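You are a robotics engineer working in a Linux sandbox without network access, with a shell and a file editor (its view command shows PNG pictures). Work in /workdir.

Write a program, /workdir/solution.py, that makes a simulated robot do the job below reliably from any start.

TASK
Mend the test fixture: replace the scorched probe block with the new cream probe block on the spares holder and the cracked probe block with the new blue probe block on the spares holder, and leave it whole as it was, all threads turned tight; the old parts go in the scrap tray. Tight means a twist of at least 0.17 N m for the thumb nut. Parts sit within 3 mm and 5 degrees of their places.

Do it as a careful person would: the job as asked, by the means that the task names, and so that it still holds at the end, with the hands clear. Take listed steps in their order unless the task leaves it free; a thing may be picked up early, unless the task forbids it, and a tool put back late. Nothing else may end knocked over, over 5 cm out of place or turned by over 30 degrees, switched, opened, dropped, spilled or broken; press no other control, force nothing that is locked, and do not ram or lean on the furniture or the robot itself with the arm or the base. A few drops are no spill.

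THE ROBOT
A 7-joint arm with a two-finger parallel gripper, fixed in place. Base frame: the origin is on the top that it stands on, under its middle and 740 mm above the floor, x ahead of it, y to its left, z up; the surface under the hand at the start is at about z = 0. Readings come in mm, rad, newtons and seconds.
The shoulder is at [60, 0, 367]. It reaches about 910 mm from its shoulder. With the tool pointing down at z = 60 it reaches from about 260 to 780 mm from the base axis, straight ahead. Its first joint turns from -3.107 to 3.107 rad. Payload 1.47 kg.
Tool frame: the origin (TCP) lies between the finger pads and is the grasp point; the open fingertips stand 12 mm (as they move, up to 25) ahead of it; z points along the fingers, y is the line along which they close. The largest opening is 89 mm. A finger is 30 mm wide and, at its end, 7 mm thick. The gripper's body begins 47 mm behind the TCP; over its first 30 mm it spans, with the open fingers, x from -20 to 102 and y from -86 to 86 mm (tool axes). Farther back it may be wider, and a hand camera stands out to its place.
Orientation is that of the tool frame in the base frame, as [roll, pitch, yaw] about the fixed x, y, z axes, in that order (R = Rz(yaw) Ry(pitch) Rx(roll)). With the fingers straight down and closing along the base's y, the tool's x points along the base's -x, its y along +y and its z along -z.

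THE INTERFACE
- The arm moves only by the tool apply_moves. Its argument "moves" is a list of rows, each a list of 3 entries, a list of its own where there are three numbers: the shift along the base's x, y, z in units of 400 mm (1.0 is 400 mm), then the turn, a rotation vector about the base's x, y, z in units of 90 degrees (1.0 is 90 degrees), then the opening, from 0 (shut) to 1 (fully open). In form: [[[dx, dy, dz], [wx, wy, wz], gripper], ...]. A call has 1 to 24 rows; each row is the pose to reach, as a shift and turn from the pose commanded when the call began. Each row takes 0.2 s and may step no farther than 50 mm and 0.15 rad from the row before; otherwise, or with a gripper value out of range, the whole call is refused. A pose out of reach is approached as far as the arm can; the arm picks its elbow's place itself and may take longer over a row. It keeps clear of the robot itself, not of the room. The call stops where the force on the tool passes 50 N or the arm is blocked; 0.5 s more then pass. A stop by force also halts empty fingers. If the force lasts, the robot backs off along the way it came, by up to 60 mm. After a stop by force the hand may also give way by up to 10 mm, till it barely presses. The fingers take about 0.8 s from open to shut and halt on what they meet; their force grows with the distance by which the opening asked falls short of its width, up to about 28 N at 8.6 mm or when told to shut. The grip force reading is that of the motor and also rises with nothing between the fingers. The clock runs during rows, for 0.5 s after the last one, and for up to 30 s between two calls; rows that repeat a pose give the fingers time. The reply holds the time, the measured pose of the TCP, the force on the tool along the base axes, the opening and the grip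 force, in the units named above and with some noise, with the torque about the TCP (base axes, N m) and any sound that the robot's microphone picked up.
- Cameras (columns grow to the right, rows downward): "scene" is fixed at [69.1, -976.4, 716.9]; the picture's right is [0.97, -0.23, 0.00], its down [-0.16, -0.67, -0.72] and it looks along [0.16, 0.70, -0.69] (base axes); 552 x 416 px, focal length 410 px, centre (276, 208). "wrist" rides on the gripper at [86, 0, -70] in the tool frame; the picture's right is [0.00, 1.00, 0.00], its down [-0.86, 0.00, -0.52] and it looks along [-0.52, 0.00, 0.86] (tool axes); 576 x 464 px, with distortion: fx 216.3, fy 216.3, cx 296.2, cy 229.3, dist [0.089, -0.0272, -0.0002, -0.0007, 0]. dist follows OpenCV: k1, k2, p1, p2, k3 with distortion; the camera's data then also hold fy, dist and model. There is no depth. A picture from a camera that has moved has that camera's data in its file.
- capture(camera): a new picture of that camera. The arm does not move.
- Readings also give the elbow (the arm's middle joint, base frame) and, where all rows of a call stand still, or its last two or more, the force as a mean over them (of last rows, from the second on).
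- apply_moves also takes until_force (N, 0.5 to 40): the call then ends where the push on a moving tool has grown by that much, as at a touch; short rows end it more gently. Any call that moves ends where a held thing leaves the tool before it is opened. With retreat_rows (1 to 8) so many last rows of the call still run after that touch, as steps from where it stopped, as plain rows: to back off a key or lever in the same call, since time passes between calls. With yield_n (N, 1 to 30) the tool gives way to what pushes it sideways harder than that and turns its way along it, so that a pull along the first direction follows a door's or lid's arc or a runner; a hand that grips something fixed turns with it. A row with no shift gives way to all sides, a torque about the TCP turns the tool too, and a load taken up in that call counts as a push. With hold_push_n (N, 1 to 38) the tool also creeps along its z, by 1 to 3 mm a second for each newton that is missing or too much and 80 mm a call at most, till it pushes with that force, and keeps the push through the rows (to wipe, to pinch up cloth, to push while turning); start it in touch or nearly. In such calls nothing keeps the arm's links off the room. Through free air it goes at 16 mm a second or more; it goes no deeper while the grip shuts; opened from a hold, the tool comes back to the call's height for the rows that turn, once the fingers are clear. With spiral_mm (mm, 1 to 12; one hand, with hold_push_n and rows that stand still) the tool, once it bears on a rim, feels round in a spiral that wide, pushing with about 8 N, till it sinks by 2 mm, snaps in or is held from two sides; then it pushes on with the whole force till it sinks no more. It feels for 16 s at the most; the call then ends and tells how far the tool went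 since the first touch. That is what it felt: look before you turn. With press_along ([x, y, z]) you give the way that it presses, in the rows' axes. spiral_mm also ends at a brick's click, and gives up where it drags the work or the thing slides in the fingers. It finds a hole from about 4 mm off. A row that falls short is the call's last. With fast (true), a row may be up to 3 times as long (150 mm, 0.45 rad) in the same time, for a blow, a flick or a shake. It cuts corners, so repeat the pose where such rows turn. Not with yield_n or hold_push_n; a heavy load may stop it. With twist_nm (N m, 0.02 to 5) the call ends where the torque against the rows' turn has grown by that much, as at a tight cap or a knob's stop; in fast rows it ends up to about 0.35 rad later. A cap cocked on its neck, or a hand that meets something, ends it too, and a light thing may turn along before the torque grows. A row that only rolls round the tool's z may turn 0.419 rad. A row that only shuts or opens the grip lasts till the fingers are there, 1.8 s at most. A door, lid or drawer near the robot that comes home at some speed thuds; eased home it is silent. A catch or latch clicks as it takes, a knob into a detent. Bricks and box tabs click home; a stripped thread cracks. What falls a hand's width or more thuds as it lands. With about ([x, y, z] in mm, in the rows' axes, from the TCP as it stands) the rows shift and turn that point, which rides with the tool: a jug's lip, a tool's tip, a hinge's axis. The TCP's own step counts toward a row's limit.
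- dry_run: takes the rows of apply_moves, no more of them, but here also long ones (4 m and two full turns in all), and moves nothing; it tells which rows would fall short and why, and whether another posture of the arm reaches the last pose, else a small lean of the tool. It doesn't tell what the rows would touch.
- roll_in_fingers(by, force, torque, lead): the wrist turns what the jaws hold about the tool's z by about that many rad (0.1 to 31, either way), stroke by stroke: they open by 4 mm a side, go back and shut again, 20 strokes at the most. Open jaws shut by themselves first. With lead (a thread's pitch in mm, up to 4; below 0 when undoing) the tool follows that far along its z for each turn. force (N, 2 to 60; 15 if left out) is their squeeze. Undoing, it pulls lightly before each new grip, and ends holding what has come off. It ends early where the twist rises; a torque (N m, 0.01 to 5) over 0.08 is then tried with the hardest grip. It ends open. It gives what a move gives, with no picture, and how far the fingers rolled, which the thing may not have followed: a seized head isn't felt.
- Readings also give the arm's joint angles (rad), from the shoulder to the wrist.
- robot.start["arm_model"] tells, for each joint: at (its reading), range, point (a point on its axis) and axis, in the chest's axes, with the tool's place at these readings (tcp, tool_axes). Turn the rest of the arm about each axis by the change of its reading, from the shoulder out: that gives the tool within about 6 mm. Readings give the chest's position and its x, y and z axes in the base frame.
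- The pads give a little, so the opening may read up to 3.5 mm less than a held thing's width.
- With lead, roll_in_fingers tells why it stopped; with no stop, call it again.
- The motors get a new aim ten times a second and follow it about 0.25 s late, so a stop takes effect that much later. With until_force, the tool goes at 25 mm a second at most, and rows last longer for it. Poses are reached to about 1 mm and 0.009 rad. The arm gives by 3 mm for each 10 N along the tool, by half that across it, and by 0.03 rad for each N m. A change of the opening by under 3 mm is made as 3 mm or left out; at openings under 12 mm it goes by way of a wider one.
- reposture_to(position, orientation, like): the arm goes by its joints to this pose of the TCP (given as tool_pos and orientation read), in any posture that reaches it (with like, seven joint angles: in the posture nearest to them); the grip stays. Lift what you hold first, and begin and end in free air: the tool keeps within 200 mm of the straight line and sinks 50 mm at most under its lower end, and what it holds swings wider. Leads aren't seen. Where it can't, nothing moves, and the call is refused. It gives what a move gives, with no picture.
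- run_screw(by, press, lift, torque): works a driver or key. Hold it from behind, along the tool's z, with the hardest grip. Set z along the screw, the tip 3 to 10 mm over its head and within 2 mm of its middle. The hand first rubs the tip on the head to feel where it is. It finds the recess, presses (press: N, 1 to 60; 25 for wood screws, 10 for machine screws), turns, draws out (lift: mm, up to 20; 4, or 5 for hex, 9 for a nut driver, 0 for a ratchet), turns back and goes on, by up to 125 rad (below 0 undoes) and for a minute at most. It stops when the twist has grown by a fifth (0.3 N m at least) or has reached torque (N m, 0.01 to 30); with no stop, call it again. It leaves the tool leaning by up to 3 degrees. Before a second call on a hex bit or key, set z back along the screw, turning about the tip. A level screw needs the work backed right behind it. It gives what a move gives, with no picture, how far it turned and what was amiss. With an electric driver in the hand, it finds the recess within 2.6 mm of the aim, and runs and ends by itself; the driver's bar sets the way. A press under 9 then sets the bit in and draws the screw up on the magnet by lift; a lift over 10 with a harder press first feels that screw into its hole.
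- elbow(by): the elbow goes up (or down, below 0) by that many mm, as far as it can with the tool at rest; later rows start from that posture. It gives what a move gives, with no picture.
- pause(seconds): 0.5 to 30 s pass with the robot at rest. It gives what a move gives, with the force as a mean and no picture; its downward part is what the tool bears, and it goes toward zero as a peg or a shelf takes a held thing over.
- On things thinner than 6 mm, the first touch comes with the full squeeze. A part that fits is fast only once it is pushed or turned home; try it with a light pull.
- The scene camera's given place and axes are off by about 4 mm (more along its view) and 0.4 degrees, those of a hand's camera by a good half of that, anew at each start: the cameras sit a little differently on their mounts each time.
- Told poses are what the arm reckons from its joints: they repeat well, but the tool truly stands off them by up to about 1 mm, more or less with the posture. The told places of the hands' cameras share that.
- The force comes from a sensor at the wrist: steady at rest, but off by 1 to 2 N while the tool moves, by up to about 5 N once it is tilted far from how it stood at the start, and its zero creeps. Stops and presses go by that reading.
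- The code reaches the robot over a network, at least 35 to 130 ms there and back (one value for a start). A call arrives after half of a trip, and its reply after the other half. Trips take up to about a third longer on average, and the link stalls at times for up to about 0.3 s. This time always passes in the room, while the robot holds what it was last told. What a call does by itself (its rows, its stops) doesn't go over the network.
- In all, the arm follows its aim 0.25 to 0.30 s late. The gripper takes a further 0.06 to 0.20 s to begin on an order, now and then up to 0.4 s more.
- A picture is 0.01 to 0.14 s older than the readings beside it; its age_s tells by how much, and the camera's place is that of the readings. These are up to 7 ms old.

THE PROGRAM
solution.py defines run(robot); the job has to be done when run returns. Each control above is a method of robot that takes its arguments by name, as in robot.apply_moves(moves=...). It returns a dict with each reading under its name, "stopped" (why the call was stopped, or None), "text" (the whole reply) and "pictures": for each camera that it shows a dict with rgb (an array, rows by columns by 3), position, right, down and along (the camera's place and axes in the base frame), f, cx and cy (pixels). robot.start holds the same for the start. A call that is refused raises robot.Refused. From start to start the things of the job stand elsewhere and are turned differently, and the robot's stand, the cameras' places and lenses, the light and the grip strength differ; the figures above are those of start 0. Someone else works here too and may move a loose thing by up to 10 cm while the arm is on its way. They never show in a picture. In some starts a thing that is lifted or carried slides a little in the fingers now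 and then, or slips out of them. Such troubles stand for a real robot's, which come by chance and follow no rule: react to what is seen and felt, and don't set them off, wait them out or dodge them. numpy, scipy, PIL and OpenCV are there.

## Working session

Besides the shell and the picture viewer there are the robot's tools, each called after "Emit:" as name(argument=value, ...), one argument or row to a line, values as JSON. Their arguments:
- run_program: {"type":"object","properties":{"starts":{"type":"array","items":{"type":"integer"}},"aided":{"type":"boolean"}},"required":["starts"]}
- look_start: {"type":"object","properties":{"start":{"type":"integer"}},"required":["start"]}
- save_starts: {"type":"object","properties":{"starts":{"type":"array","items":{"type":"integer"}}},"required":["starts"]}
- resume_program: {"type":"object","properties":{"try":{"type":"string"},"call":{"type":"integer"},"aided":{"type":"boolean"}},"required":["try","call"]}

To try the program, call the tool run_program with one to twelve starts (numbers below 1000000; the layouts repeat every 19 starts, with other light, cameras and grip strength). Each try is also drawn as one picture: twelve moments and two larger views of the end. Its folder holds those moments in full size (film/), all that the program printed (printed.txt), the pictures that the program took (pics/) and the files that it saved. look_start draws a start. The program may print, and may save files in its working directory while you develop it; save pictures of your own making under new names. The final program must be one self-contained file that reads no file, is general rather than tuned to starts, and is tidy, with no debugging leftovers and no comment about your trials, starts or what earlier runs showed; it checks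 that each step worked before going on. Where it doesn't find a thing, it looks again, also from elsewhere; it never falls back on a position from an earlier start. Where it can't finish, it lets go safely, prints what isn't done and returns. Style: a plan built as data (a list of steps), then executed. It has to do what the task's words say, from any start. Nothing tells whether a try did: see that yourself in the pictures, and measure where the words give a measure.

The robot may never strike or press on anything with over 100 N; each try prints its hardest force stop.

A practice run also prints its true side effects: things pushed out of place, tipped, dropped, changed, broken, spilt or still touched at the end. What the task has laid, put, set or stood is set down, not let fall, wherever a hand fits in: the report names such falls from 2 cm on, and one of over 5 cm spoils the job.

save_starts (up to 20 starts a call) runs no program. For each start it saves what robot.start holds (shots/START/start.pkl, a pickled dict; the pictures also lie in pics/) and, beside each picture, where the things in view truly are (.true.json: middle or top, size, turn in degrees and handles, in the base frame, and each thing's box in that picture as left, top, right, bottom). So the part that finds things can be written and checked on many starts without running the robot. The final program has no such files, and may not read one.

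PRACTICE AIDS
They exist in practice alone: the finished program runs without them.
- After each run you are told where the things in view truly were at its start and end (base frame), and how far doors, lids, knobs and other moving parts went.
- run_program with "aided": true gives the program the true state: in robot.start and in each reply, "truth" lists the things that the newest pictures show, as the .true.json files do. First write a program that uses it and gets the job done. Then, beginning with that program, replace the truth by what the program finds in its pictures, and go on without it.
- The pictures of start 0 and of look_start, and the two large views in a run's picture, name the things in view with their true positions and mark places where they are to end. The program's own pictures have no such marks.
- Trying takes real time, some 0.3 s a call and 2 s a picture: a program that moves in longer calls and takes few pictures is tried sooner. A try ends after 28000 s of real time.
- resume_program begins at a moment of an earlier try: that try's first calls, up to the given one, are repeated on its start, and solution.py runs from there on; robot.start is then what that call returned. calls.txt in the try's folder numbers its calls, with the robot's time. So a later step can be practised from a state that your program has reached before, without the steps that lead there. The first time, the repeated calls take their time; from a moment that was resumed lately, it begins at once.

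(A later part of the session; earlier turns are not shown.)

```bash
cd /workdir; ls; wc -l src/*.py; cat dev/mk.sh; cat src/g_handling.py
```

```text
dev
pics
runs
shots
solution.py
src
start0
tab.py
  175 src/a_geometry.py
  107 src/b_parts.py
  240 src/c_arm.py
  224 src/d_vision.py
  178 src/e_finding.py
  267 src/f_bench.py
  276 src/g_handling.py
  315 src/h_job.py
 1782 total
#!/bin/bash
cd /workdir; cat src/*.py > solution.py; for f in "$@"; do cat dev/$f.py >> solution.py; done; python -c "exec(open('solution.py').read().replace(\"open('trace.txt', 'w')\",'None'))" && wc -l solution.py
# ------------------------------------------------------------ handling parts

PLAY = 10
APPROACH = 35


@functools.cache
def grasps_of(kind):
    """(tool pose in the part's frame, width, cost) for every way to grip a kind of part."""
    return [(turn @ pose(turn=(0, np.pi + pitch, 0)) @ pose((offset, 0, depth - tip_depth(width))),
             width, cost + 0.3 * rank + 1.5 * abs(offset) / max(kind.offsets))
            for turn, width, cost in kind.grips for rank, depth in enumerate(kind.depths)
            for offset in kind.offsets for pitch in np.arange(24) * np.pi / 12]


def awkwardness(tools):
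    """A cost for leaning the tool and for rolling the wrist; infinite if it leans too far."""
    lean = np.arccos(np.clip(-tools[:, 2, 2], -1, 1))
    roll = np.abs(wrap(bearing_of(tools[:, :3, 3].T) - np.arctan2(tools[:, 1, 0], tools[:, 0, 0])))
    return np.where(lean < 1.1, 1.5 * lean + 0.1 * roll + 0.5 * np.maximum(roll - 2.3, 0), np.inf)


class Planner:
    """Chooses how to grip a part so that it can be both taken up and set down."""

    def __init__(self, bench, part):
        self.bench, self.part = bench, part
        self.obstacles = bench.obstacles(part)
        self.grasps = grasps_of(part.kind)
        self.margin = -1 if bench.held is part else 1
        self.verdicts, self.dead_ends = {}, set()

    def fits(self, tool, width):
        """Whether the hand can work at this pose, and come to it and leave it."""
        key = (*np.round(tool[:3] * (30, 30, 30, 2)).ravel(), width)
        if key not in self.verdicts:
            points = np.r_[finger_skin(width), finger_skin(width + PLAY), HAND_BODY_SKIN]
            body, arm = carry(tool, HAND_BODY_SKIN), self.bench.arm
            away = [shifted(tool, APPROACH * UP), backed(tool, APPROACH)]
            self.verdicts[key] = (
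                body[:, 2].min() > 6 and carry(tool, points)[:, 2].min() > self.margin
                and np.all((body[:, 2] > CLUTTER_TOP) | (self.bench.room_at(body) > 0))
                and all(arm.reaches(T) for T in away + [tool])
                and clearance(carry(tool, points), self.obstacles) > self.margin
                and clearance(body, self.obstacles) > 6
                and all(clearance(carry(T, points), self.obstacles) > 4 for T in away))
        return self.verdicts[key]

    def delivers(self, target, tool, width):
        """Whether the part, gripped so, can be let go at a target."""
        return self.fits(shifted(target @ tool, self.part.kind.fall * UP), width)

    def pairs(self, start, grasps, targets, square=False):
        """Each target with the best grasp that suits it and the start (None if held), the best first."""
        tools = np.array([grasp[0] for grasp in grasps])
        costs = np.array([grasp[2] for grasp in grasps]) + (0 if start is None else awkwardness(start @ tools))
        if square:
            costs = np.where(tools[:, 2, 2] < -0.997, costs, np.inf)
        costs = np.array([costs + extra + 1.5 * awkwardness(T @ tools) for T, extra in targets])
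        for k in self.bench.varied(costs.ravel())[:np.isfinite(costs).sum()]:
            row, column = divmod(k, len(grasps))
            if np.isfinite(costs[row, column]):
                (tool, width, _), target = grasps[column], targets[row][0]
                if start is not None and not self.fits(start @ tool, width):
                    costs[:, column] = np.inf
                elif self.delivers(target, tool, width):
                    costs[row] = np.inf
                    yield grasps[column], target

    def route(self, start, grasps, targets, square, stages, stops):
        """The first grasp and target of a way to a target with so many stops on the mat."""
        if stops == 0:
            return next(self.pairs(start, grasps, targets, square), None)
        for grasp, stage in itertools.islice(self.pairs(start, grasps, stages), 16):
            if (id(stage), stops) not in self.dead_ends:
                if self.route(stage, self.grasps, targets, square, stages, stops - 1):
                    return grasp, stage
                self.dead_ends.add((id(stage), stops))
        return None

    def cramp(self, shift):
        """How hard the part would be to get at after a shift: near other things, or near the robot."""
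        T = shifted(self.part.pose, shift)
        room = clearance(carry(T, self.part.kind.skin), self.bench.things(self.part))
        return max(0, 30 - room) / 10 + max(0, 330 - norm(T[:2, 3])) / 30

    def push(self):
        """Where the shut fingers begin and end a push that eases the part's cramp, or None."""
        part, bench, now = self.part, self.bench, self.cramp(np.zeros(3))
        middle, pushes, costs = part.pose[:3, 3], [], []
        leans = [(0, 0, 0)] + [(*lean, 0) for size in (0.45, 0.8) for lean in circle(size, sides=8)]
        for angle, length in itertools.product(np.arange(16) * np.pi / 8, (35, 15)):
            way, across = flat(0, 0, 0, angle)[:3, :2].T
            gain = now - self.cramp(length * way)
            if now > 0 and gain > 0.3 - bench.variety / 2 and self.cramp(length * way / 3) < now + 0.1:
                for side, quarter, lean in itertools.product((0, -10, 10), range(4), leans):
                    pushes.append((hand_pose(middle + side * across, angle + quarter * np.pi / 2, lean), way, length))
                    costs.append(2 * norm(lean) + abs(side) / 30 - gain + (bench.room_at(middle + 80 * way) == 0))
        for tool, way, length in (pushes[k] for k in bench.varied(costs)):
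            tips = carry(tool, finger_skin(0))
            tips = tips[tips[:, 2] < tips[:, 2].min() + 5]
            tool = shifted(tool, (*(tool[:3, 3] - tips.mean(0))[:2], part.kind.lowest(part.pose) + 3 - tips[:, 2].min()))
            while clearance(carry(tool, finger_skin(0)), part.solids()) < 3:
                tool = shifted(tool, -3 * way)
            end = shifted(tool, (length + 3) * way)
            if self.fits(tool, 0) and self.fits(end, 0):
                return tool, end
        return None


class Handler(Bench):
    """Takes parts up and sets them down."""

    def free_places(self, kind, turn, near, margin, inner=330):
        """The best few poses for a part on bare mat within easy reach, with their costs."""
        cells = CELLS[::3, ::3].reshape(-1, 3)
        radius = np.linalg.norm(cells, axis=1)
        cells = cells[(radius > inner) & (radius < 640)]
        room = self.room_at(cells[:, None] + carry(turn, kind.shape.probes)).min(1)
        costs = np.linalg.norm(cells - near, axis=1) / 200 + (np.maximum(margin - room, 0) / 40) ** 2
        places = []
        for k in self.varied(costs):
            if room[k] > 25 and all(norm(cells[k, :2] - T[:2, 3]) > 0.7 * margin for T, _ in places):
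                places.append((kind.resting(turn, *cells[k, :2]), costs[k]))
                if len(places) == 4:
                    break
        return places

    def stages(self, part):
        """For a few roomy pieces of mat, the poses in which a part can wait there for a better grip.

        The hand can lean far only at some distance from the shoulder.
        """
        self.map_room()
        near, square = 500 * unit(part.pose[:3, 3] * (1, 1, 0)), flat(0, 0, 0, yaw_of(self.fixture))
        return [[(part.kind.resting(square @ spin @ rest, *T[:2, 3]), 1.3 * tilt_of(rest) ** 2)
                 for rest in part.kind.rests for spin in turns(2, 8)]
                for T, _ in self.free_places(part.kind, square, near, 120, inner=450)]

    def bring(self, part, targets, square=False):
        """Get the part into the fingers so that it can go to one of the targets; returns which."""
        stages = []
        for _ in range(10):
            if part.lost:
                self.find(part)
            planner = Planner(self, part)
            start, grasps = part.pose, planner.grasps
            if self.held:
                start, grasps = None, [(inv(self.in_hand), self.arm.opening + PLAY, 0)]
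            route = planner.route(start, grasps, targets, square, [], 0)
            if route and self.held:
                return route[1]
            if not route:
                stages = stages or self.stages(part)
                route = next(filter(None, (planner.route(start, grasps, targets, square, stage, stops)
                                           for stops in (1, 2, 3) for stage in stages)), None)
            if route and self.held:
                self.set_down(route[1], 20)
            elif route:
                self.pick(part, route[0])
            elif self.held:
                self.put_away()
            else:
                self.nudge(part, planner)
                stages = []
        raise Trouble("the part could not be turned the right way")

    def nudge(self, part, planner):
        """Push a part that no grip suits a little way into the open."""
        push = planner.push()
        if not push:
            raise Trouble("no grip suits the part")
        self.arm.opening = 0
        self.travel(shifted(push[0], APPROACH * UP))
        part.lost = True
        if self.arm.feel(push[0], 4, 3):
            self.arm.feel(push[1], 5, 3)
        self.arm.move(shifted(self.arm.aim, APPROACH * UP), step=8)

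    def reach_round(self, part, grasp):
        """Look once more at the part, then put the open fingers round it."""
        tool, width, _ = grasp
        self.arm.opening = width + PLAY
        self.travel(backed(part.pose @ tool, APPROACH))
        self.confirm(part, self.look())
        goal = part.pose @ tool
        self.arm.move(backed(goal, APPROACH - 10))
        if not self.arm.feel(goal, 4, 3):
            part.lost = True
            raise Trouble("the fingers met something on the way to the part")

    def pick(self, part, grasp):
        self.reach_round(part, grasp)
        self.arm.set_opening(grasp[1] - PLAY)
        if abs(self.arm.width - grasp[1] + 1) > 3.5:
            part.lost = True
            self.arm.set_opening(grasp[1] + PLAY)
            raise Trouble("the fingers did not close on the part")
        self.lift(part)

    def lift(self, part):
        """Draw the gripped part straight up, and see how it sits in the fingers."""
        self.held, self.in_hand = part, inv(self.arm.tool) @ part.pose
        self.in_hand[1, 3] = 0
        if not self.arm.feel(shifted(self.arm.aim, 26 * UP), 12, 3, step=4):
            self.release(None)
            raise Trouble("the part caught on something")
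        self.check_grip()

    def note_slip(self):
        """Whether the held part has slipped out; it then counts as lost below the hand."""
        part, arm = self.held, self.arm
        if not part or arm.width > arm.opening + 4:
            return False
        part.pose, part.lost, self.held = arm.tool @ self.in_hand, True, None
        part.pose[2, 3] = 50 if self.over_fixture(part.pose[:3, 3]) else 10
        return True

    def check_grip(self):
        """Measure the held part's place in the fingers; returns the view."""
        if self.note_slip():
            raise Trouble("the part slipped out")
        part, tool, view = self.held, self.arm.tool, self.look()
        T, share = refit_held(part.kind.shape, tool @ self.in_hand, tool, view)
        if share < 0.35 and not part.damaged:
            self.put_away()
            raise Trouble("the part cannot be made out in the fingers")
        part.pose, self.in_hand = T, inv(tool) @ T
        return view

    def hover(self, target, height):
        """Bring the held part over its target, allowing for any slide in the fingers."""
        self.travel(shifted(target, height * UP) @ inv(self.in_hand))
        view = self.check_grip()
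        if not Planner(self, self.held).delivers(target, inv(self.in_hand), self.arm.opening + PLAY):
            raise Trouble("the part has slid too far in the fingers")
        self.arm.move(shifted(target, height * UP) @ inv(self.in_hand), step=8)
        return view

    def lower(self, target, height, force, slack):
        """Lower the held part to a height over its target; False if it stops more than slack above."""
        arrived = self.arm.feel(shifted(target, height * UP) @ inv(self.in_hand), force, slack, step=2)
        self.held.pose = self.arm.tool @ self.in_hand
        return arrived

    def release(self, target):
        """Open the fingers, draw them back, and see that the part stays at its target, if any."""
        part, self.held = self.held, None
        part.pose, part.lost = self.arm.tool @ self.in_hand, True
        self.arm.set_opening(self.arm.width + PLAY)
        self.arm.move(backed(self.arm.aim, APPROACH), step=8)
        if target is not None:
            part.pose, part.lost = target, False
            self.confirm(part, self.look())

    def set_down(self, target, height):
        self.hover(target, height)
        self.lower(target, -4, 4, 7)
        above = self.held.pose[2, 3] - target[2, 3]
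        if above > 13:
            raise Trouble("the part met something before it was down")
        self.release(target if above < 2.5 else None)

    def put_away(self):
        """Set the held part on a roomy piece of mat as it hangs, by touch alone."""
        stages = self.stages(self.held)
        if not stages:
            raise Trouble("there is no free place on the mat")
        spot = stages[0][0][0][:3, 3] * (1, 1, 0)
        turn = bearing_of(spot) - bearing_of(self.arm.aim[:3, 3])
        tool = hand_pose(spot + UP * (tip_depth(self.arm.width) + 1), split_hand_pose(self.arm.aim)[0] + turn)
        self.travel(shifted(tool, (20 + self.held.kind.size) * UP))
        self.arm.feel(tool, 4, 0, step=2)
        self.release(None)
```

```bash
cd /workdir; cat src/h_job.py
```

```text
# ------------------------------------------------------------------- the job

TIGHT, TIGHT_ENOUGH = 0.28, 0.21  # N m; the lesser is for fingers that slip before the greater
SEARCH = [(0, 0), (0, 0), (1, 0), (-1, 0), (0, 1), (0, -1), (1, 1), (-1, -1), (1, -1), (-1, 1)]


def in_place(part):
    """Whether a part sits in its place in the fixture, well within what is allowed."""
    home = nearest(part.home, part.kind.spins, part.pose)
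    off = swing(part.pose[:3, 2], UP) if part.kind is NUT else turn_between(part.pose, home)
    return gap(part.pose, home) < 2 and norm(off) < np.radians(3.5)


def on_stud(nut):
    shift = (nut.pose - nut.home)[:3, 3]
    return norm(shift[:2]) < 4 and -3 < shift[2] < 14 and tilt_of(nut.pose) < 0.3


class Job(Handler):
    """The steps of the repair; each can be taken up again after a trouble."""

    def survey(self):
        """Find the fixture, the leaflet and the tray roughly; the arm steps aside if it hides them."""
        self.arm.raise_elbow()
        views = self.map_room()
        F = next((F for F in map(find_fixture, views) if F is not None), None)
        leaflet = None if F is None else find_leaflet(views[:1], F)
        tray = find_tray(views[:1])
        if leaflet is None or tray is None:
            roomy = CELLS[(self.room > 0.6 * self.room.max())]
            bearing = bearing_of(roomy[self.chance.integers(len(roomy))])
            x, y = SHOULDER + 330 * np.array([np.cos(bearing), np.sin(bearing)])
            self.arm.move(shifted(self.arm.aim, UP * max(0, 400 - self.arm.aim[2, 3])))
            self.arm.go(self.arm.legs_through([(hand_pose((x, y, 400), bearing + np.pi), 0)])[0])
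            raise Trouble("not everything is in view")
        self.fixture, self.leaflet, self.tray = F, leaflet, tray

    def measure_fixture(self):
        """Measure the fixture from four sides, and with it where the cameras truly sit."""
        rough = self.fixture
        F = find_fixture(self.look_at(carry(rough, (0, 0, PLATE_TOP)), 200))
        if F is None:
            raise Trouble("the fixture is not seen from above")
        self.parts = {"plate": Part(PLATE, "pale", F @ flat(0, 0, PLATE.seat))}
        for name, x in zip(("first nut", "second nut"), STUDS):
            self.parts[name] = Part(NUT, "red", F @ flat(x, 0, NUT.seat))
        self.fixture = F
        views = [self.look_at(carry(F, (0, 0, PLATE_TOP + 5)), 56, heading=yaw_of(F) + k * np.pi / 2)
                 for k in range(4)]
        seeds = pose_grid(F, (-4, 0, 4), (-4, 0, 4), (0, np.pi))
        F, mount, share = max((calibrate(closed_fixture(), seed, views) for seed in seeds),
                              key=lambda result: result[2])
        colours = tab_colours(F, [view.moved(mount) for view in views])
        if not self.enough(share, 0.7) or sorted(colours) != ["blue", "blue", "cream", "cream"]:
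            self.fixture = rough
            raise Trouble("the fixture's edges do not fit")
        self.fixture, self.mount = F, self.mount @ mount
        for part, (_, place) in zip(self.parts.values(), closed_fixture()[1:]):
            part.pose = part.home = F @ place
        for x, colour in zip(POCKETS, colours):
            self.parts[x] = Part(BLOCKS[colour], colour, F @ flat(x, 0, BLOCKS[colour].seat))
        for colour, kind in BLOCKS.items():
            self.parts[f"new {colour} block"] = Part(kind, colour)
        correction = F @ inv(nearest(rough, turns(2, 2), F))
        self.scene_camera, self.leaflet, self.tray = (
            correction @ T for T in (self.scene_camera, self.leaflet, self.tray))

    def locate(self, name):
        """The part of that name, found anew if it has been lost."""
        part = self.parts[name]
        if part.lost:
            self.find(part)
        return part

    def reach_nut(self, nut):
        """Put the open fingers round a nut that sits on its stud."""
        planner = Planner(self, nut)
        route = planner.route(None, planner.grasps, [(pose(nut.pose[:3, 3]), 0)], True, [], 0)
        if not route:
            raise Trouble("the nut is out of reach")
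        nut.pose = route[1]
        self.reach_round(nut, route[0])

    def unscrew(self, name):
        nut = self.locate(name)
        if self.held or not on_stud(nut):
            return
        self.reach_nut(nut)
        nut.home = pose((*nut.pose[:2, 3], NUT.seat))
        in_hand = inv(self.arm.tool) @ nut.pose
        for _ in range(20):
            stop = self.arm.stroke((*nut.home[:2, 3], self.arm.aim[2, 3]), -1, 0.6)
            nut.pose = self.arm.tool @ in_hand
            if "come off" in stop:
                self.arm.opening = 24 - PLAY
                return self.lift(nut)
            if "force" in stop:
                break
        nut.lost = True
        raise Trouble("the nut did not come off")

    def lay_aside(self, name):
        part = self.locate(name)
        fixture = [(self.fixture, prism) for prism in FIXTURE]
        if not self.held and clearance(carry(part.pose, part.kind.skin), fixture) > 15:
            return
        self.map_room()
        near = shifted(part.home, -110 * self.fixture[:3, 1])[:3, 3] * (1, 1, 0)
        targets = [(T @ spin, cost + 0.5 * turn) for turn in (0, np.pi / 2)
                   for T, cost in self.free_places(part.kind, flat(0, 0, 0, yaw_of(self.fixture) + turn), near, 65)
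                   for spin in part.kind.spins]
        if not targets:
            raise Trouble("there is no free place on the mat")
        self.set_down(self.bring(part, targets), 20)

    def look_into_pockets(self):
        F = self.fixture
        return [self.look_at(carry(F, (0, 0, 56)), 70, heading=yaw_of(F) + turn) for turn in (1, 2.1)]

    def tell_damaged(self):
        """Of each colour's blocks in the open fixture, the damaged one bears the red marks."""
        views, damaged = self.look_into_pockets(), {}
        for colour in BLOCKS:
            marks = {x: red_marks(self.parts[x].pose, views) for x in POCKETS if self.parts[x].colour == colour}
            damaged[colour] = max(marks, key=marks.get)
            if marks[damaged[colour]] < 5 + 2 * sorted(marks.values())[-2]:
                raise Trouble(f"the damaged {colour} block cannot be told from the sound one")
        for colour, name, looks in (("cream", "scorched block", "scorched"), ("blue", "cracked block", "blue")):
            old = self.parts[name] = self.parts.pop(damaged[colour])
            self.parts[f"new {colour} block"].home, old.home = old.home, None
            old.damaged, old.colour = True, looks

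    def see_tray(self):
        """Look where the tray stands now, and what lies in it."""
        inside = [part for part in self.parts.values()
                  if part is not self.held and part.pose is not None and self.in_tray(part)]
        rough = find_tray([self.look("scene")])
        spot = carry(self.tray if rough is None else rough, 20 * UP)
        views = [self.look_at(spot, 130, aside=50)]
        views.append(self.look_at(spot, 130, views, aside=50))
        tray = find_tray(views, [spot])
        if tray is None:
            raise Trouble("the tray is not to be seen")
        self.tray = tray
        for part in inside:
            if part.lost or not any(self.stays(part, view) for view in views):
                part.pose = shifted(tray, 15 * UP)
                self.find(part)

    def in_tray(self, part):
        return bool(np.all(np.abs(carry(inv(self.tray), part.pose[:3, 3])) < (55, 45, 45)))

    def scrap(self, name):
        block = self.locate(name)
        if not self.held:
            self.see_tray()
            if self.in_tray(block):
                return
        target = self.bring(block, self.places_in_tray(block))
        tray, share = refit_tray(self.tray, [self.hover(target, 50)])
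        if share < 0.3 or gap(tray, self.tray) > 5:
            self.see_tray()
            raise Trouble("the tray has moved")
        self.set_down(target, 40)

    def places_in_tray(self, block):
        """Poses on the tray's floor; those upright and square in one of its halves cost least."""
        things, places = self.things(block), []
        for rest, x, y, yaw in itertools.product(QUARTERS, (-40, -25, 0, 25, 40), (-20, 0, 20),
                                                 np.arange(12) * np.pi / 6):
            T = self.tray @ block.kind.resting(flat(0, 0, 0, yaw) @ rest, x, y, TRAY_FLOOR)
            room = clearance(carry(T, block.kind.shape.skin), things)
            if room > 5:
                off = norm([abs(x) - 25, y]) / 40 + 0.5 * abs(np.sin(yaw))
                places.append((T, 0.5 * tilt_of(rest) + off - min(room, 12) / 10))
        return places

    def insert(self, target, entry, step, depth):
        """Lower the held part over a rim so high above its target, trying round in steps till it sinks."""
        for offset in SEARCH:
            aim = target @ pose((*step * np.array(offset), 0))
            self.hover(aim, entry + 5)
            if self.lower(aim, entry - 6, 4, 3) and (depth is None or self.lower(aim, -depth, 10, 6)):
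                return
            self.arm.move(shifted(aim, (entry + 5) * UP) @ inv(self.in_hand), step=4)
        self.put_away()
        raise Trouble("the part does not go into its place")

    def seat(self, name):
        """Lower a block into its pocket or the plate over its studs, and let go."""
        part = self.locate(name)
        if not self.held and in_place(part):
            return
        entry, step = (STUD_TOP - PLATE_TOP + 8, 0.8) if part.kind is PLATE else (RIM_TOP - DECK_TOP, 1.5)
        target = self.bring(part, [(part.home @ spin, k * 3) for k, spin in enumerate(part.kind.spins)])
        self.insert(target, entry, step, 3)
        self.release(target)
        if not in_place(part):
            part.lost = True
            raise Trouble("the part does not sit in its place")

    def check_blocks(self):
        names = [name for name, part in self.parts.items() if part.kind in BLOCKS.values() and part.home is not None]
        for name in names:
            self.seat(name)
        view = self.look_into_pockets()[-1]
        for name in names:
            self.confirm(self.parts[name], view)
            self.seat(name)

    def start_nut(self, nut):
        """Set a nut over the end of its stud, and leave the fingers open round it."""
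        target = self.bring(nut, [(nut.home @ spin, 0) for spin in NUT.spins], square=True)
        self.insert(target, STUD_TOP - PLATE_TOP, 1.2, None)
        self.held = None
        self.arm.set_opening(24 + PLAY)

    def screw_on(self, name):
        nut = self.locate(name)
        if not self.held and on_stud(nut):
            self.reach_nut(nut)
        else:
            self.start_nut(nut)
        nut.lost, stops = True, []
        lowest = PLATE_TOP + tip_depth(24) + 2
        while len(stops) < 20 and sum("rose to the torque" in stop for stop in stops) < 2:
            place = (*nut.home[:2, 3], np.clip(self.arm.aim[2, 3], lowest, lowest + 8))
            stops.append(self.arm.stroke(place, 1, TIGHT if len(stops) < 14 else TIGHT_ENOUGH))
            if "hold nothing" in stops[-1]:
                break
        self.arm.opening = 24 + PLAY
        self.arm.move(backed(self.arm.aim, APPROACH), step=8)
        if "rose to the torque" not in stops[-1]:
            raise Trouble("the nut did not come tight")
        nut.pose, nut.lost = nut.home, False
        self.confirm(nut, self.look(), ON_STUD)
        if not in_place(nut):
            self.unscrew(name)
            raise Trouble("the nut came tight above its seat")

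    def stand_clear(self):
        self.look_at(carry(self.fixture, (0, -60, 0)), 280)

    def recover(self):
        """After a trouble: get the hand out of harm's way, and note a part that has slipped out."""
        arm = self.arm
        arm.call("pause", seconds=1)
        if self.note_slip() or not self.held and arm.opening < arm.width - 2:
            arm.set_opening(arm.width + PLAY)
        if arm.aim[2, 3] < 140:
            arm.follow(arm.line_to(shifted(arm.aim, 30 * UP), 6))
            arm.call("pause", seconds=1)
            self.note_slip()
        arm.raise_elbow()

    def let_go_here(self):
        """Lower what is held straight down till it rests on something, and let go."""
        drop = self.held.kind.lowest(self.arm.tool @ self.in_hand) + 5
        self.arm.feel(shifted(self.arm.aim, -drop * UP), 4, 0)
        self.release(None)

    def give_up(self):
        """Set down what is held, by whichever way works, and withdraw."""
        for way in (self.put_away, self.let_go_here, self.stand_clear):
            try:
                self.note_slip()
                if self.held or way == self.stand_clear and self.fixture is not None:
                    way()
            except (Trouble, self.robot.Refused) as trouble:
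                print(f"Trouble while withdrawing: {trouble}")


PLAN = [
    ("look over the bench", Job.survey),
    ("measure the fixture", Job.measure_fixture),
    ("find the new cream block", Job.locate, "new cream block"),
    ("find the new blue block", Job.locate, "new blue block"),
    ("unscrew the first thumb nut", Job.unscrew, "first nut"),
    ("lay the first thumb nut aside", Job.lay_aside, "first nut"),
    ("unscrew the second thumb nut", Job.unscrew, "second nut"),
    ("lay the second thumb nut aside", Job.lay_aside, "second nut"),
    ("lay the guide plate aside", Job.lay_aside, "plate"),
    ("tell the damaged blocks from the sound ones", Job.tell_damaged),
    ("put the scorched block in the scrap tray", Job.scrap, "scorched block"),
    ("fit the new cream block", Job.seat, "new cream block"),
    ("put the cracked block in the scrap tray", Job.scrap, "cracked block"),
    ("fit the new blue block", Job.seat, "new blue block"),
    ("check that all blocks sit in their pockets", Job.check_blocks),
    ("put the guide plate back", Job.seat, "plate"),
    ("screw the first thumb nut tight", Job.screw_on, "first nut"),
    ("screw the second thumb nut tight", Job.screw_on, "second nut"),
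    ("check that the scorched block lies in the tray", Job.scrap, "scorched block"),
    ("check that the cracked block lies in the tray", Job.scrap, "cracked block"),
    ("take the hand away", Job.stand_clear),
]
ATTEMPTS = 12


def run(robot):
    job = Job(robot)
    for index, (title, step, *arguments) in enumerate(PLAN):
        for attempt in range(ATTEMPTS):
            job.variety = 0.4 * max(0, attempt - 1)
            try:
                step(job, *arguments)
                print(f"Done: {title}")
                break
            except (Trouble, robot.Refused) as trouble:
                print(f"Trouble ({title}): {trouble}")
                job.recover()
        else:
            job.give_up()
            print("Not done: " + "; ".join(entry[0] for entry in PLAN[index:]))
            return
    print("The fixture is mended.")
```

```bash
cd /workdir; cat src/a_geometry.py src/b_parts.py src/c_arm.py
```

```text
"""Mend the test fixture: swap its two damaged probe blocks for the new ones.

Lengths are in mm, angles in rad, and poses are 4x4 matrices in the base frame.
The fixture's frame lies on the table under its middle, with x along the row of
pockets toward the blue end and y away from the colour tabs.
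"""
import copy
import functools
import itertools

import cv2
import numpy as np
from scipy.spatial.transform import Rotation

UP = np.array([0.0, 0.0, 1.0])


class Trouble(Exception):
    """Something did not work; the step may be tried again from a fresh look."""


# ------------------------------------------------------------------ geometry

def pose(position=(0, 0, 0), turn=(0, 0, 0)):
    """A pose from a position and a rotation vector or matrix."""
    T = np.eye(4)
    turn = np.asarray(turn, float)
    T[:3, :3] = turn if turn.ndim == 2 else cv2.Rodrigues(turn)[0]
    T[:3, 3] = position
    return T


def flat(x, y, z=0.0, yaw=0.0):
    return pose((x, y, z), (0, 0, yaw))


def inv(T):
    return pose(-T[:3, :3].T @ T[:3, 3], T[:3, :3].T)


def carry(T, points):
    return np.asarray(points, float) @ T[:3, :3].T + T[:3, 3]


def shifted(T, by):
    return pose(by) @ T


def turned(T, turn, about=None):
    """T turned by a base-frame rotation vector about a point (its origin if none)."""
    about = T[:3, 3] if about is None else np.asarray(about, float)
    return pose(about, turn) @ pose(-about) @ T


def turn_between(A, B):
    return Rotation.from_matrix(B[:3, :3] @ A[:3, :3].T).as_rotvec()


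def swing(a, b):
    """The smallest rotation vector that takes direction a to direction b."""
    axis = np.cross(a, b)
    return unit(axis) * np.arctan2(norm(axis), np.dot(a, b))


def norm(v):
    return float(np.linalg.norm(v))


def unit(v):
    return np.asarray(v, float) / max(norm(v), 1e-9)


def wrap(angle):
    return (angle + np.pi) % (2 * np.pi) - np.pi


def yaw_of(T):
    return np.arctan2(T[1, 0], T[0, 0])


def tilt_of(T):
    return np.arccos(np.clip(T[2, 2], -1, 1))


def gap(A, B):
    return norm(A[:3, 3] - B[:3, 3])


def nearest(T, turns, like):
    """T after that one of the turns which leaves it most like another pose."""
    return min((T @ turn for turn in turns), key=lambda other: norm(turn_between(other, like)))


def hand_pose(position, heading, lean=(0, 0, 0)):
    """Fingers down, the camera looking along heading, then leant by a rotation vector."""
    return turned(flat(*position, heading) @ pose(turn=(0, np.pi, 0)), lean)


def rectangle(x0, x1, y0, y1):
    return [(x0, y0), (x1, y0), (x1, y1), (x0, y1)]


def circle(radius, x=0.0, y=0.0, sides=20):
    angles = np.arange(sides) * 2 * np.pi / sides
    return np.c_[x + radius * np.cos(angles), y + radius * np.sin(angles)]


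class Prism:
    """A convex upright prism; with no height, a marking on a surface that faces up."""

    def __init__(self, outline, bottom, top, place=np.eye(4)):
        outline = np.array(outline, float)
        n = len(outline)
        along = np.roll(outline, -1, 0) - outline
        sides = np.c_[along[:, 1], -along[:, 0], np.zeros(n)]
        sides /= np.linalg.norm(sides, axis=1)[:, None]
        low, high = np.arange(n), np.arange(n) + n
        self.solid = top > bottom
        self.corners = carry(place, np.r_[np.c_[outline, np.full(n, bottom)],
                                          np.c_[outline, np.full(n, top)]])
        self.normals = np.r_[sides, [UP, -UP]] @ place[:3, :3].T
        self.faces = [[i, (i + 1) % n, (i + 1) % n + n, i + n] for i in low] + [high, low]
        self.offsets = np.array([m @ self.corners[f[0]] for m, f in zip(self.normals, self.faces)])
        self.edges = [(i + n, (i + 1) % n + n, n, i if self.solid else n) for i in low]
        if self.solid:
            self.edges += [(i, (i + 1) % n, n + 1, i) for i in low]
            self.edges += [(i, i + n, i, (i - 1) % n) for i in low]

    def wire(self):
        return np.r_[self.corners, self.outline_points(20)[0]]

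    def distance(self, points):
        """A lower bound of the points' distances; below zero inside."""
        return (points @ self.normals.T - self.offsets).max(-1)

    def hides(self, points, eye, margin=-0.3):
        """Whether the prism, grown by the margin, stands between the points and the eye."""
        out = points @ self.normals.T - self.offsets - margin
        rate = (eye - points) @ self.normals.T
        t = -out / np.where(np.abs(rate) < 1e-9, 1e-9, rate)
        enter = np.where(rate < 0, t, 0).max(1)
        leave = np.where(rate >= 0, t, 1).min(1)
        return np.maximum(enter, 0) < np.minimum(leave, 1)

    def outline_points(self, spacing):
        """Points along the edges: place, direction, and the two faces that meet there."""
        rows = []
        for i, j, a, b in self.edges:
            step = self.corners[j] - self.corners[i]
            count = max(1, round(norm(step) / spacing))
            rows += [(*(self.corners[i] + step * (k + 0.5) / count), *unit(step), a, b)
                     for k in range(count)]
        rows = np.array(rows)
        return rows[:, :3], rows[:, 3:6], rows[:, 6:].astype(int)


def box(x0, x1, y0, y1, z0, z1):
    return Prism(rectangle(min(x0, x1), max(x0, x1), min(y0, y1), max(y0, y1)), z0, z1)


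def skin(prisms, spacing):
    """Points over the prisms' edges and faces, for clearance checks."""
    points = []
    for prism in prisms:
        points += [prism.corners, prism.outline_points(spacing)[0],
                   [prism.corners[face].mean(0) for face in prism.faces]]
    return np.concatenate(points)


def clearance(points, obstacles):
    """The least distance from the points to obstacles given as (pose, prism)."""
    return min(prism.distance(carry(inv(T), points)).min() for T, prism in obstacles)


# ----------------------------------------------------------------- the parts

class Shape:
    """Prisms that move as one, with points along their edges to fit pictures by."""

    def __init__(self, prisms, spacing, radius=0.0):
        self.radius = radius
        self.solids = [prism for prism in prisms if prism.solid]
        parts = [prism.outline_points(spacing) for prism in prisms]
        self.points = np.concatenate([part[0] for part in parts])
        self.directions = np.concatenate([part[1] for part in parts])
        self.sides = np.concatenate([prism.normals[part[2]] for prism, part in zip(prisms, parts)])
        cosine = (self.sides[:, 0] * self.sides[:, 1]).sum(1)
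        self.rounded = (cosine > 0.9) & (cosine < 0.999)
        self.corners = np.concatenate([prism.corners for prism in self.solids])
        self.skin = skin(self.solids, 3 * spacing)
        self.probes = 0.93 * self.skin[::len(self.skin) // 50 + 1]

    def at(self, T):
        return [(T, prism) for prism in self.solids]

    def seen_points(self, eye, outline):
        """The edge points as they appear from the eye, given the radius the edges are rounded to."""
        middle, across = self.sides.sum(1), np.cross(self.directions, eye - self.points)
        bulge = np.where(outline[:, None], across * (across * middle).sum(1)[:, None], middle)
        bulge /= np.linalg.norm(bulge, axis=1)[:, None] + 1e-9
        return self.points + self.radius * (bulge - 2 * middle / (middle ** 2).sum(1)[:, None])


def marking(x, y, half_x, half_y, z):
    return box(x - half_x, x + half_x, y - half_y, y + half_y, z, z)


def turns(axis, count):
    return [pose(turn=np.eye(3)[axis] * 2 * np.pi * k / count) for k in range(count)]


POCKETS = (-60, -20, 20, 60)
STUDS = (-112, 112)
DECK_TOP, RIM_TOP, PLATE_TOP, STUD_TOP = 34, 42, 64, 76
TAB_Y = -36
TRAY_FLOOR = 4
PITCH = 1.0

TABLE = (np.eye(4), box(-2000, 2000, -2000, 2000, -100, 0))
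DECK = Shape([box(-129, 129, -49, 49, 31.5, DECK_TOP)]
             + [marking(x, TAB_Y, 10.1, 4.1, DECK_TOP) for x in POCKETS], 4)
FIXTURE = ([box(-136, 136, -56, 56, 0, DECK_TOP), box(-155, 155, -11, 11, 0, 6),
            box(-75, 75, -25.5, 25.5, DECK_TOP, RIM_TOP)]
           + [Prism(circle(radius, x, sides=8), DECK_TOP, top)
              for x in STUDS for radius, top in ((7, 56), (3.5, STUD_TOP))])
TRAY = Shape([box(-64, 64, -54, 54, 0, 35)], 6, 1.0)
TRAY_WALLS = ([box(side * 61, side * 65, -55, 55, 0, 35) for side in (-1, 1)]
              + [box(-65, 65, side * 51, side * 55, 0, 35) for side in (-1, 1)])
LEAFLET_FACE = Shape([Prism(rectangle(-210, 210, 0, 297), -0.5, 0.5, pose(turn=(1.103, 0, 0)))], 10)
LEAFLET = Prism([(-2, 0), (195, 0), (195, 268), (132, 268)], -212, 212,
                pose(turn=np.array([[0, 0, 1], [1, 0, 0], [0, 1, 0]])))
SIDEWAYS = pose(turn=(np.pi / 2, 0, 0))
QUARTERS = turns(1, 4)


class Kind:
    """What is known of a kind of part, in a frame at the middle of what the fingers grip."""

    def __init__(self, shape, seat, grips, depths, offsets, rests, lies, twins, spins, pins=(), fall=0):
        self.shape = shape
        self.seat = seat        # its height in the fixture
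        self.grips = grips      # (turn that takes y to the closing line, width, cost)
        self.depths = depths    # how far the fingertips may pass its middle, best first
        self.offsets = offsets  # how far the fingers may stand beside its middle
        self.rests = rests      # the ways it can be set down, upright first
        self.lies = lies        # the ways it may be found lying, but for its twins
        self.twins = twins      # turns that leave it looking nearly the same
        self.spins = spins      # turns that change nothing
        self.fall = fall        # how far it may hang over the mat when leaning fingers touch down
        self.pins = np.array(pins, float).reshape(-1, 3)
        self.solids = shape.solids + ([box(-6, 6, -13, 13, 11, 22)] if len(pins) else [])
        self.skin = skin(self.solids, 8)
        self.size = np.linalg.norm(shape.corners, axis=1).max()

    def lowest(self, T):
        return carry(T, self.skin)[:, 2].min()

    def resting(self, turn, x, y, ground=0.0):
        return shifted(turn, (x, y, ground - self.lowest(turn)))


def block_kind(outline, pin_rows):
    return Kind(Shape([Prism(outline, -11, 11)], 2.5, 1.0), seat=45,
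                grips=[(turn, *grip) for turn, grip in zip(turns(2, 4), [(44, 0), (22, 0.7)] * 2)],
                depths=(1, -2, -4.5, -7), offsets=(0, 8, -8, 15, -15),
                rests=QUARTERS + [SIDEWAYS, inv(SIDEWAYS)], lies=turns(1, 16)[:4] + [QUARTERS[2], SIDEWAYS],
                twins=[a @ b for a in QUARTERS for b in turns(2, 2)], spins=turns(2, 1),
                pins=list(itertools.product((-4, 4), pin_rows, (13, 16, 19))))


BLOCKS = {"cream": block_kind([(-11, -22), (11, -22), (11, 16), (5, 22), (-11, 22)], (-11, -3.7, 3.7, 11)),
          "blue": block_kind([(-11, -22), (11, -22), (11, 22), (-5, 22), (-11, 16)], (-9, 0, 9))}
PLATE = Kind(Shape([box(-126, 126, -25, 25, -4, 4)] + [marking(x, 0, 7.8, 14.8, 4) for x in POCKETS], 4),
             seat=60, grips=[(turn, 50, 0) for turn in turns(2, 2)], depths=(2, 0), offsets=(0, 25, -25),
             rests=turns(0, 1), lies=turns(0, 1), twins=turns(0, 1), spins=turns(2, 2))
NUT = Kind(Shape([Prism(circle(12), -5, 5), Prism(circle(7), -10, -5), Prism(circle(3.1), 5, 5)], 4),
           seat=74, grips=[(turn, 24, 0) for turn in turns(2, 12)], depths=(6.5, 3, 0), offsets=(0, 7, -7, 13, -13),
           rests=[QUARTERS[0], QUARTERS[2]] + [QUARTERS[1] @ spin for spin in turns(2, 12)[:6]],
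           lies=turns(1, 8)[:5], twins=turns(1, 2), spins=turns(2, 12), fall=8)


# ------------------------------------------------------------------- the arm

FULL_OPENING = 88.8
STROKE = 4.0
SHOULDER = np.array([60.0, 0.0])
WRIST_CAMERA = np.array([86.0, 0.0, -70.0])
STAND = [(np.eye(4), prism) for prism in (
    box(-150, 140, -140, 212, 0, 102),
    Prism(circle(68, *SHOULDER, sides=12), 100, 430),
    Prism(circle(40, -120, 168, sides=8), 100, 900))]
HAND_BODY = [box(-22, 22, -86, 86, -100, -47), box(-40, 40, -55, 55, -150, -62),
             box(58, 104, -25, 25, -105, -47), box(30, 80, -15, 15, -165, -100),
             box(-72, -35, -28, 28, -165, -95), box(-50, 50, -50, 50, -300, -150)]
HAND_BODY_SKIN = skin(HAND_BODY, 25)


def tip_depth(opening):
    """How far the fingertips stand ahead of the TCP."""
    return float(np.interp(opening, (0, 12, 24, 32, 44, 50, 58, 70, 89),
                           (24.6, 25.4, 25.3, 24.9, 23.7, 23.1, 21.6, 18.9, 12.3)))


def fingers(opening):
    tip, half = tip_depth(opening), opening / 2
    steps = ((15, 6.5, 18, 0), (15, 11, 40, 18), (18, 17, 52, 40), (18, 36, 72, 52))
    return [box(-x, x, side * half, side * (half + thick), tip - back, tip - front)
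            for x, thick, back, front in steps for side in (-1, 1)]


@functools.lru_cache(maxsize=64)
def finger_skin(opening):
    return skin(fingers(opening), 8)


def bearing_of(position):
    return np.arctan2(position[1] - SHOULDER[1], position[0] - SHOULDER[0])


def split_hand_pose(T):
    """Heading and lean, as hand_pose takes them."""
    lean = swing(-UP, T[:3, 2])
    upright = turned(T, -lean)
    return np.arctan2(-upright[1, 0], -upright[0, 0]), lean


class Arm:
    """Moves the tool through absolute poses and keeps the latest readings."""

    def __init__(self, robot):
        self.robot = robot
        self.reading = robot.start
        self.opening = min(FULL_OPENING, self.width)
        model, chest = robot.start["arm_model"], np.array(robot.start["chest position"])
        self.rest, self.limits = np.array(model["at"]), np.array(model["range"])
        self.axes = np.array([unit(axis) for axis in model["axis"]])
        self.pivots = np.array(model["point"]) + chest
        self.rest_pose = pose(np.array(model["tcp"]) + chest, np.array(model["tool_axes"]).T)
        self.missed = []
        self.resync()

    @property
    def tool(self):
        turn = Rotation.from_euler("xyz", self.reading["orientation"]).as_matrix()
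        return pose(self.reading["tool_pos"], turn)

    @property
    def width(self):
        return self.reading["gripper_width"]

    @property
    def joints(self):
        return np.array(self.reading["joint angles"])

    def resync(self):
        """Take the measured pose as the commanded one; later readings refine it."""
        self.aim, self.trust = self.tool, 1

    def chain(self, q):
        """The tool's pose and the joints' axes and pivots at the given joint angles."""
        link, axes, pivots = np.eye(4), [], []
        for axis, pivot, angle in zip(self.axes, self.pivots, q - self.rest):
            axes.append(link[:3, :3] @ axis)
            pivots.append(carry(link, pivot))
            link = link @ pose(pivot, axis * angle) @ pose(-pivot)
        return link @ self.rest_pose, np.array(axes), np.array(pivots)

    def links(self):
        """The arm as stout bars between its joints, as (pose, prism)."""
        tool, _, pivots = self.chain(self.joints)
        ends = np.r_[pivots[1::2], [tool[:3, 3]]]
        return [(pose(a, swing(UP, b - a)), box(-90, 90, -90, 90, -70, norm(b - a) + 40))
                for a, b in zip(ends, ends[1:])]

    def joints_for(self, T):
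        """Joint angles for a pose with the elbow up, or None if it is out of reach."""
        if any(gap(T, miss) < 30 and norm(turn_between(T, miss)) < 0.25 for miss in self.missed):
            return None
        bearing = bearing_of(T[:3, 3])
        q = np.array([bearing, 0.3, 0, 2.1, 0, 0.8, wrap(bearing - split_hand_pose(T)[0] - np.pi)])
        free = [0, 1, 3, 4, 5, 6]
        for _ in range(30):
            tool, axes, pivots = self.chain(q)
            error = np.r_[T[:3, 3] - tool[:3, 3], 200 * turn_between(tool, T)]
            if np.abs(error).max() < 1:
                q[6] = wrap(q[6])
                return q if q[3] > 0.7 else None
            J = np.c_[np.cross(axes, tool[:3, 3] - pivots), 200 * axes][free].T
            step = np.linalg.solve(J.T @ J + 100 * np.eye(6), J.T @ error)
            q[free] += step / max(1, np.abs(step).max() / 0.4)
            q[:6] = np.clip(q[:6], self.limits[:6, 0] + 0.07, self.limits[:6, 1] - 0.07)
        return None

    def reaches(self, T):
        q = self.joints_for(T)
        return q is not None and abs(q[6]) < 2.95

    def rows(self, poses):
        return [[((T[:3, 3] - self.aim[:3, 3]) / 400).tolist(),
                 (turn_between(self.aim, T) / (np.pi / 2)).tolist(),
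                 float(self.opening / FULL_OPENING)] for T in poses]

    def follow(self, poses, **options):
        """Go through the poses; returns why the arm stopped short, or None."""
        for first in range(0, len(poses), 20):
            part = poses[first:first + 20]
            self.reading = self.robot.apply_moves(moves=self.rows(part), **options)
            if self.reading["stopped"] or gap(self.tool, part[-1]) > 8:
                self.resync()
                return self.reading["stopped"] or "it ended elsewhere"
            self.aim = part[-1]
        self.trust += 1
        self.aim = turned(shifted(self.aim, (self.tool - self.aim)[:3, 3] / self.trust),
                          turn_between(self.aim, self.tool) / self.trust)
        return None

    def line_to(self, goal, step):
        shift, turn = goal[:3, 3] - self.aim[:3, 3], turn_between(self.aim, goal)
        count = int(max(norm(shift) / step, norm(turn) / 0.12)) + 1
        return [shifted(turned(self.aim, turn * k / count), shift * k / count)
                for k in range(1, count + 1)]

    def go(self, poses):
        """A move through free air that has to arrive."""
        stop = self.follow(poses + poses[-1:])
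        if stop:
            if "force" not in stop and "left the tool" not in stop:
                self.missed.append(poses[-1])
            raise Trouble(f"a move did not arrive: {stop}")

    def move(self, goal, step=20):
        self.go(self.line_to(goal, step))

    def feel(self, goal, force, slack, step=3):
        """Go straight toward the goal; False if something stops the tool more than slack short.

        The force reading wavers in motion, so a stop counts only when it comes twice at one place.
        """
        short = np.inf
        while gap(self.tool, goal) < short - 1.5:
            short = gap(self.tool, goal)
            stop = self.follow(self.line_to(goal, step) + [goal], until_force=force)
            if stop and "left the tool" in stop:
                raise Trouble("the part left the fingers")
            if not stop or gap(self.tool, goal) < slack:
                return True
        return False

    def set_opening(self, opening):
        self.opening = min(opening, FULL_OPENING)
        self.follow([self.aim] * 3)

    def call(self, control, **arguments):
        """Use one of the robot's own routines."""
        self.reading = getattr(self.robot, control)(**arguments)
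        self.resync()
        return self.reading

    def stroke(self, place, sense, torque):
        """Wind the open hand back about the vertical through a place, then grip and turn.

        The stroke stays well inside the wrist's range. Returns why it ended early, if it did.
        """
        start = hand_pose(place, bearing_of(place) - np.pi + sense * STROKE / 2)
        legs = self.legs_through([(start, 0)])
        if legs is None:
            raise Trouble("the hand cannot wind back")
        self.go(legs[0])
        if gap(self.tool, start) > 2:
            raise Trouble("the hand is off the stud")
        self.call("roll_in_fingers", by=sense * STROKE, force=20, torque=torque, lead=sense * PITCH)
        self.opening = self.width
        return self.reading["stopped"] or ""

    def sweep(self, start, goal, roll, inward):
        """Poses that swing round the shoulder to the goal, and the wrist's roll there.

        Midway the hand is drawn in by up to the given distance.
        """
        def coordinates(T):
            heading, lean = split_hand_pose(T)
            radius = norm(T[:2, 3] - SHOULDER)
            return np.array([radius, bearing_of(T[:3, 3]), T[2, 3], heading, *lean])

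        if np.allclose(start, goal):
            return [goal], roll
        joints = self.joints_for(goal)
        if joints is None:
            return None, roll
        a = coordinates(start)
        change = coordinates(goal) - a
        unwound = change[1] - (joints[6] - roll)
        change[3] = unwound + wrap(change[3] - unwound)
        length = norm([abs(change[0]) + np.pi * inward, change[1] * (a[0] + max(change[0], 0)), change[2]])
        count = int(max(length / 35, (abs(change[3]) + norm(change[4:])) / 0.13)) + 1
        poses = []
        for k in range(1, count + 1):
            radius, bearing, z, heading, *lean = a + change * k / count
            radius -= np.clip(radius - 250, 0, inward) * np.sin(np.pi * k / count)
            xy = SHOULDER + radius * np.array([np.cos(bearing), np.sin(bearing)])
            poses.append(hand_pose((*xy, z), heading, lean))
        return poses, joints[6]

    def legs_through(self, stops):
        """The legs from here through stops given as (pose, inward), or None if out of reach."""
        legs, start, roll = [], self.aim, self.joints[6]
        for stop, inward in stops:
            leg, roll = self.sweep(start, stop, roll, inward)
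            start = stop
            if leg is None:
                return None
            legs.append(leg)
        return legs

    def raise_elbow(self):
        bearing = bearing_of(self.aim[:3, 3])
        aside = (np.array(self.reading["elbow"][:2]) - SHOULDER) @ (-np.sin(bearing), np.cos(bearing))
        if abs(aside) > 70:
            self.call("elbow", by=200)
```

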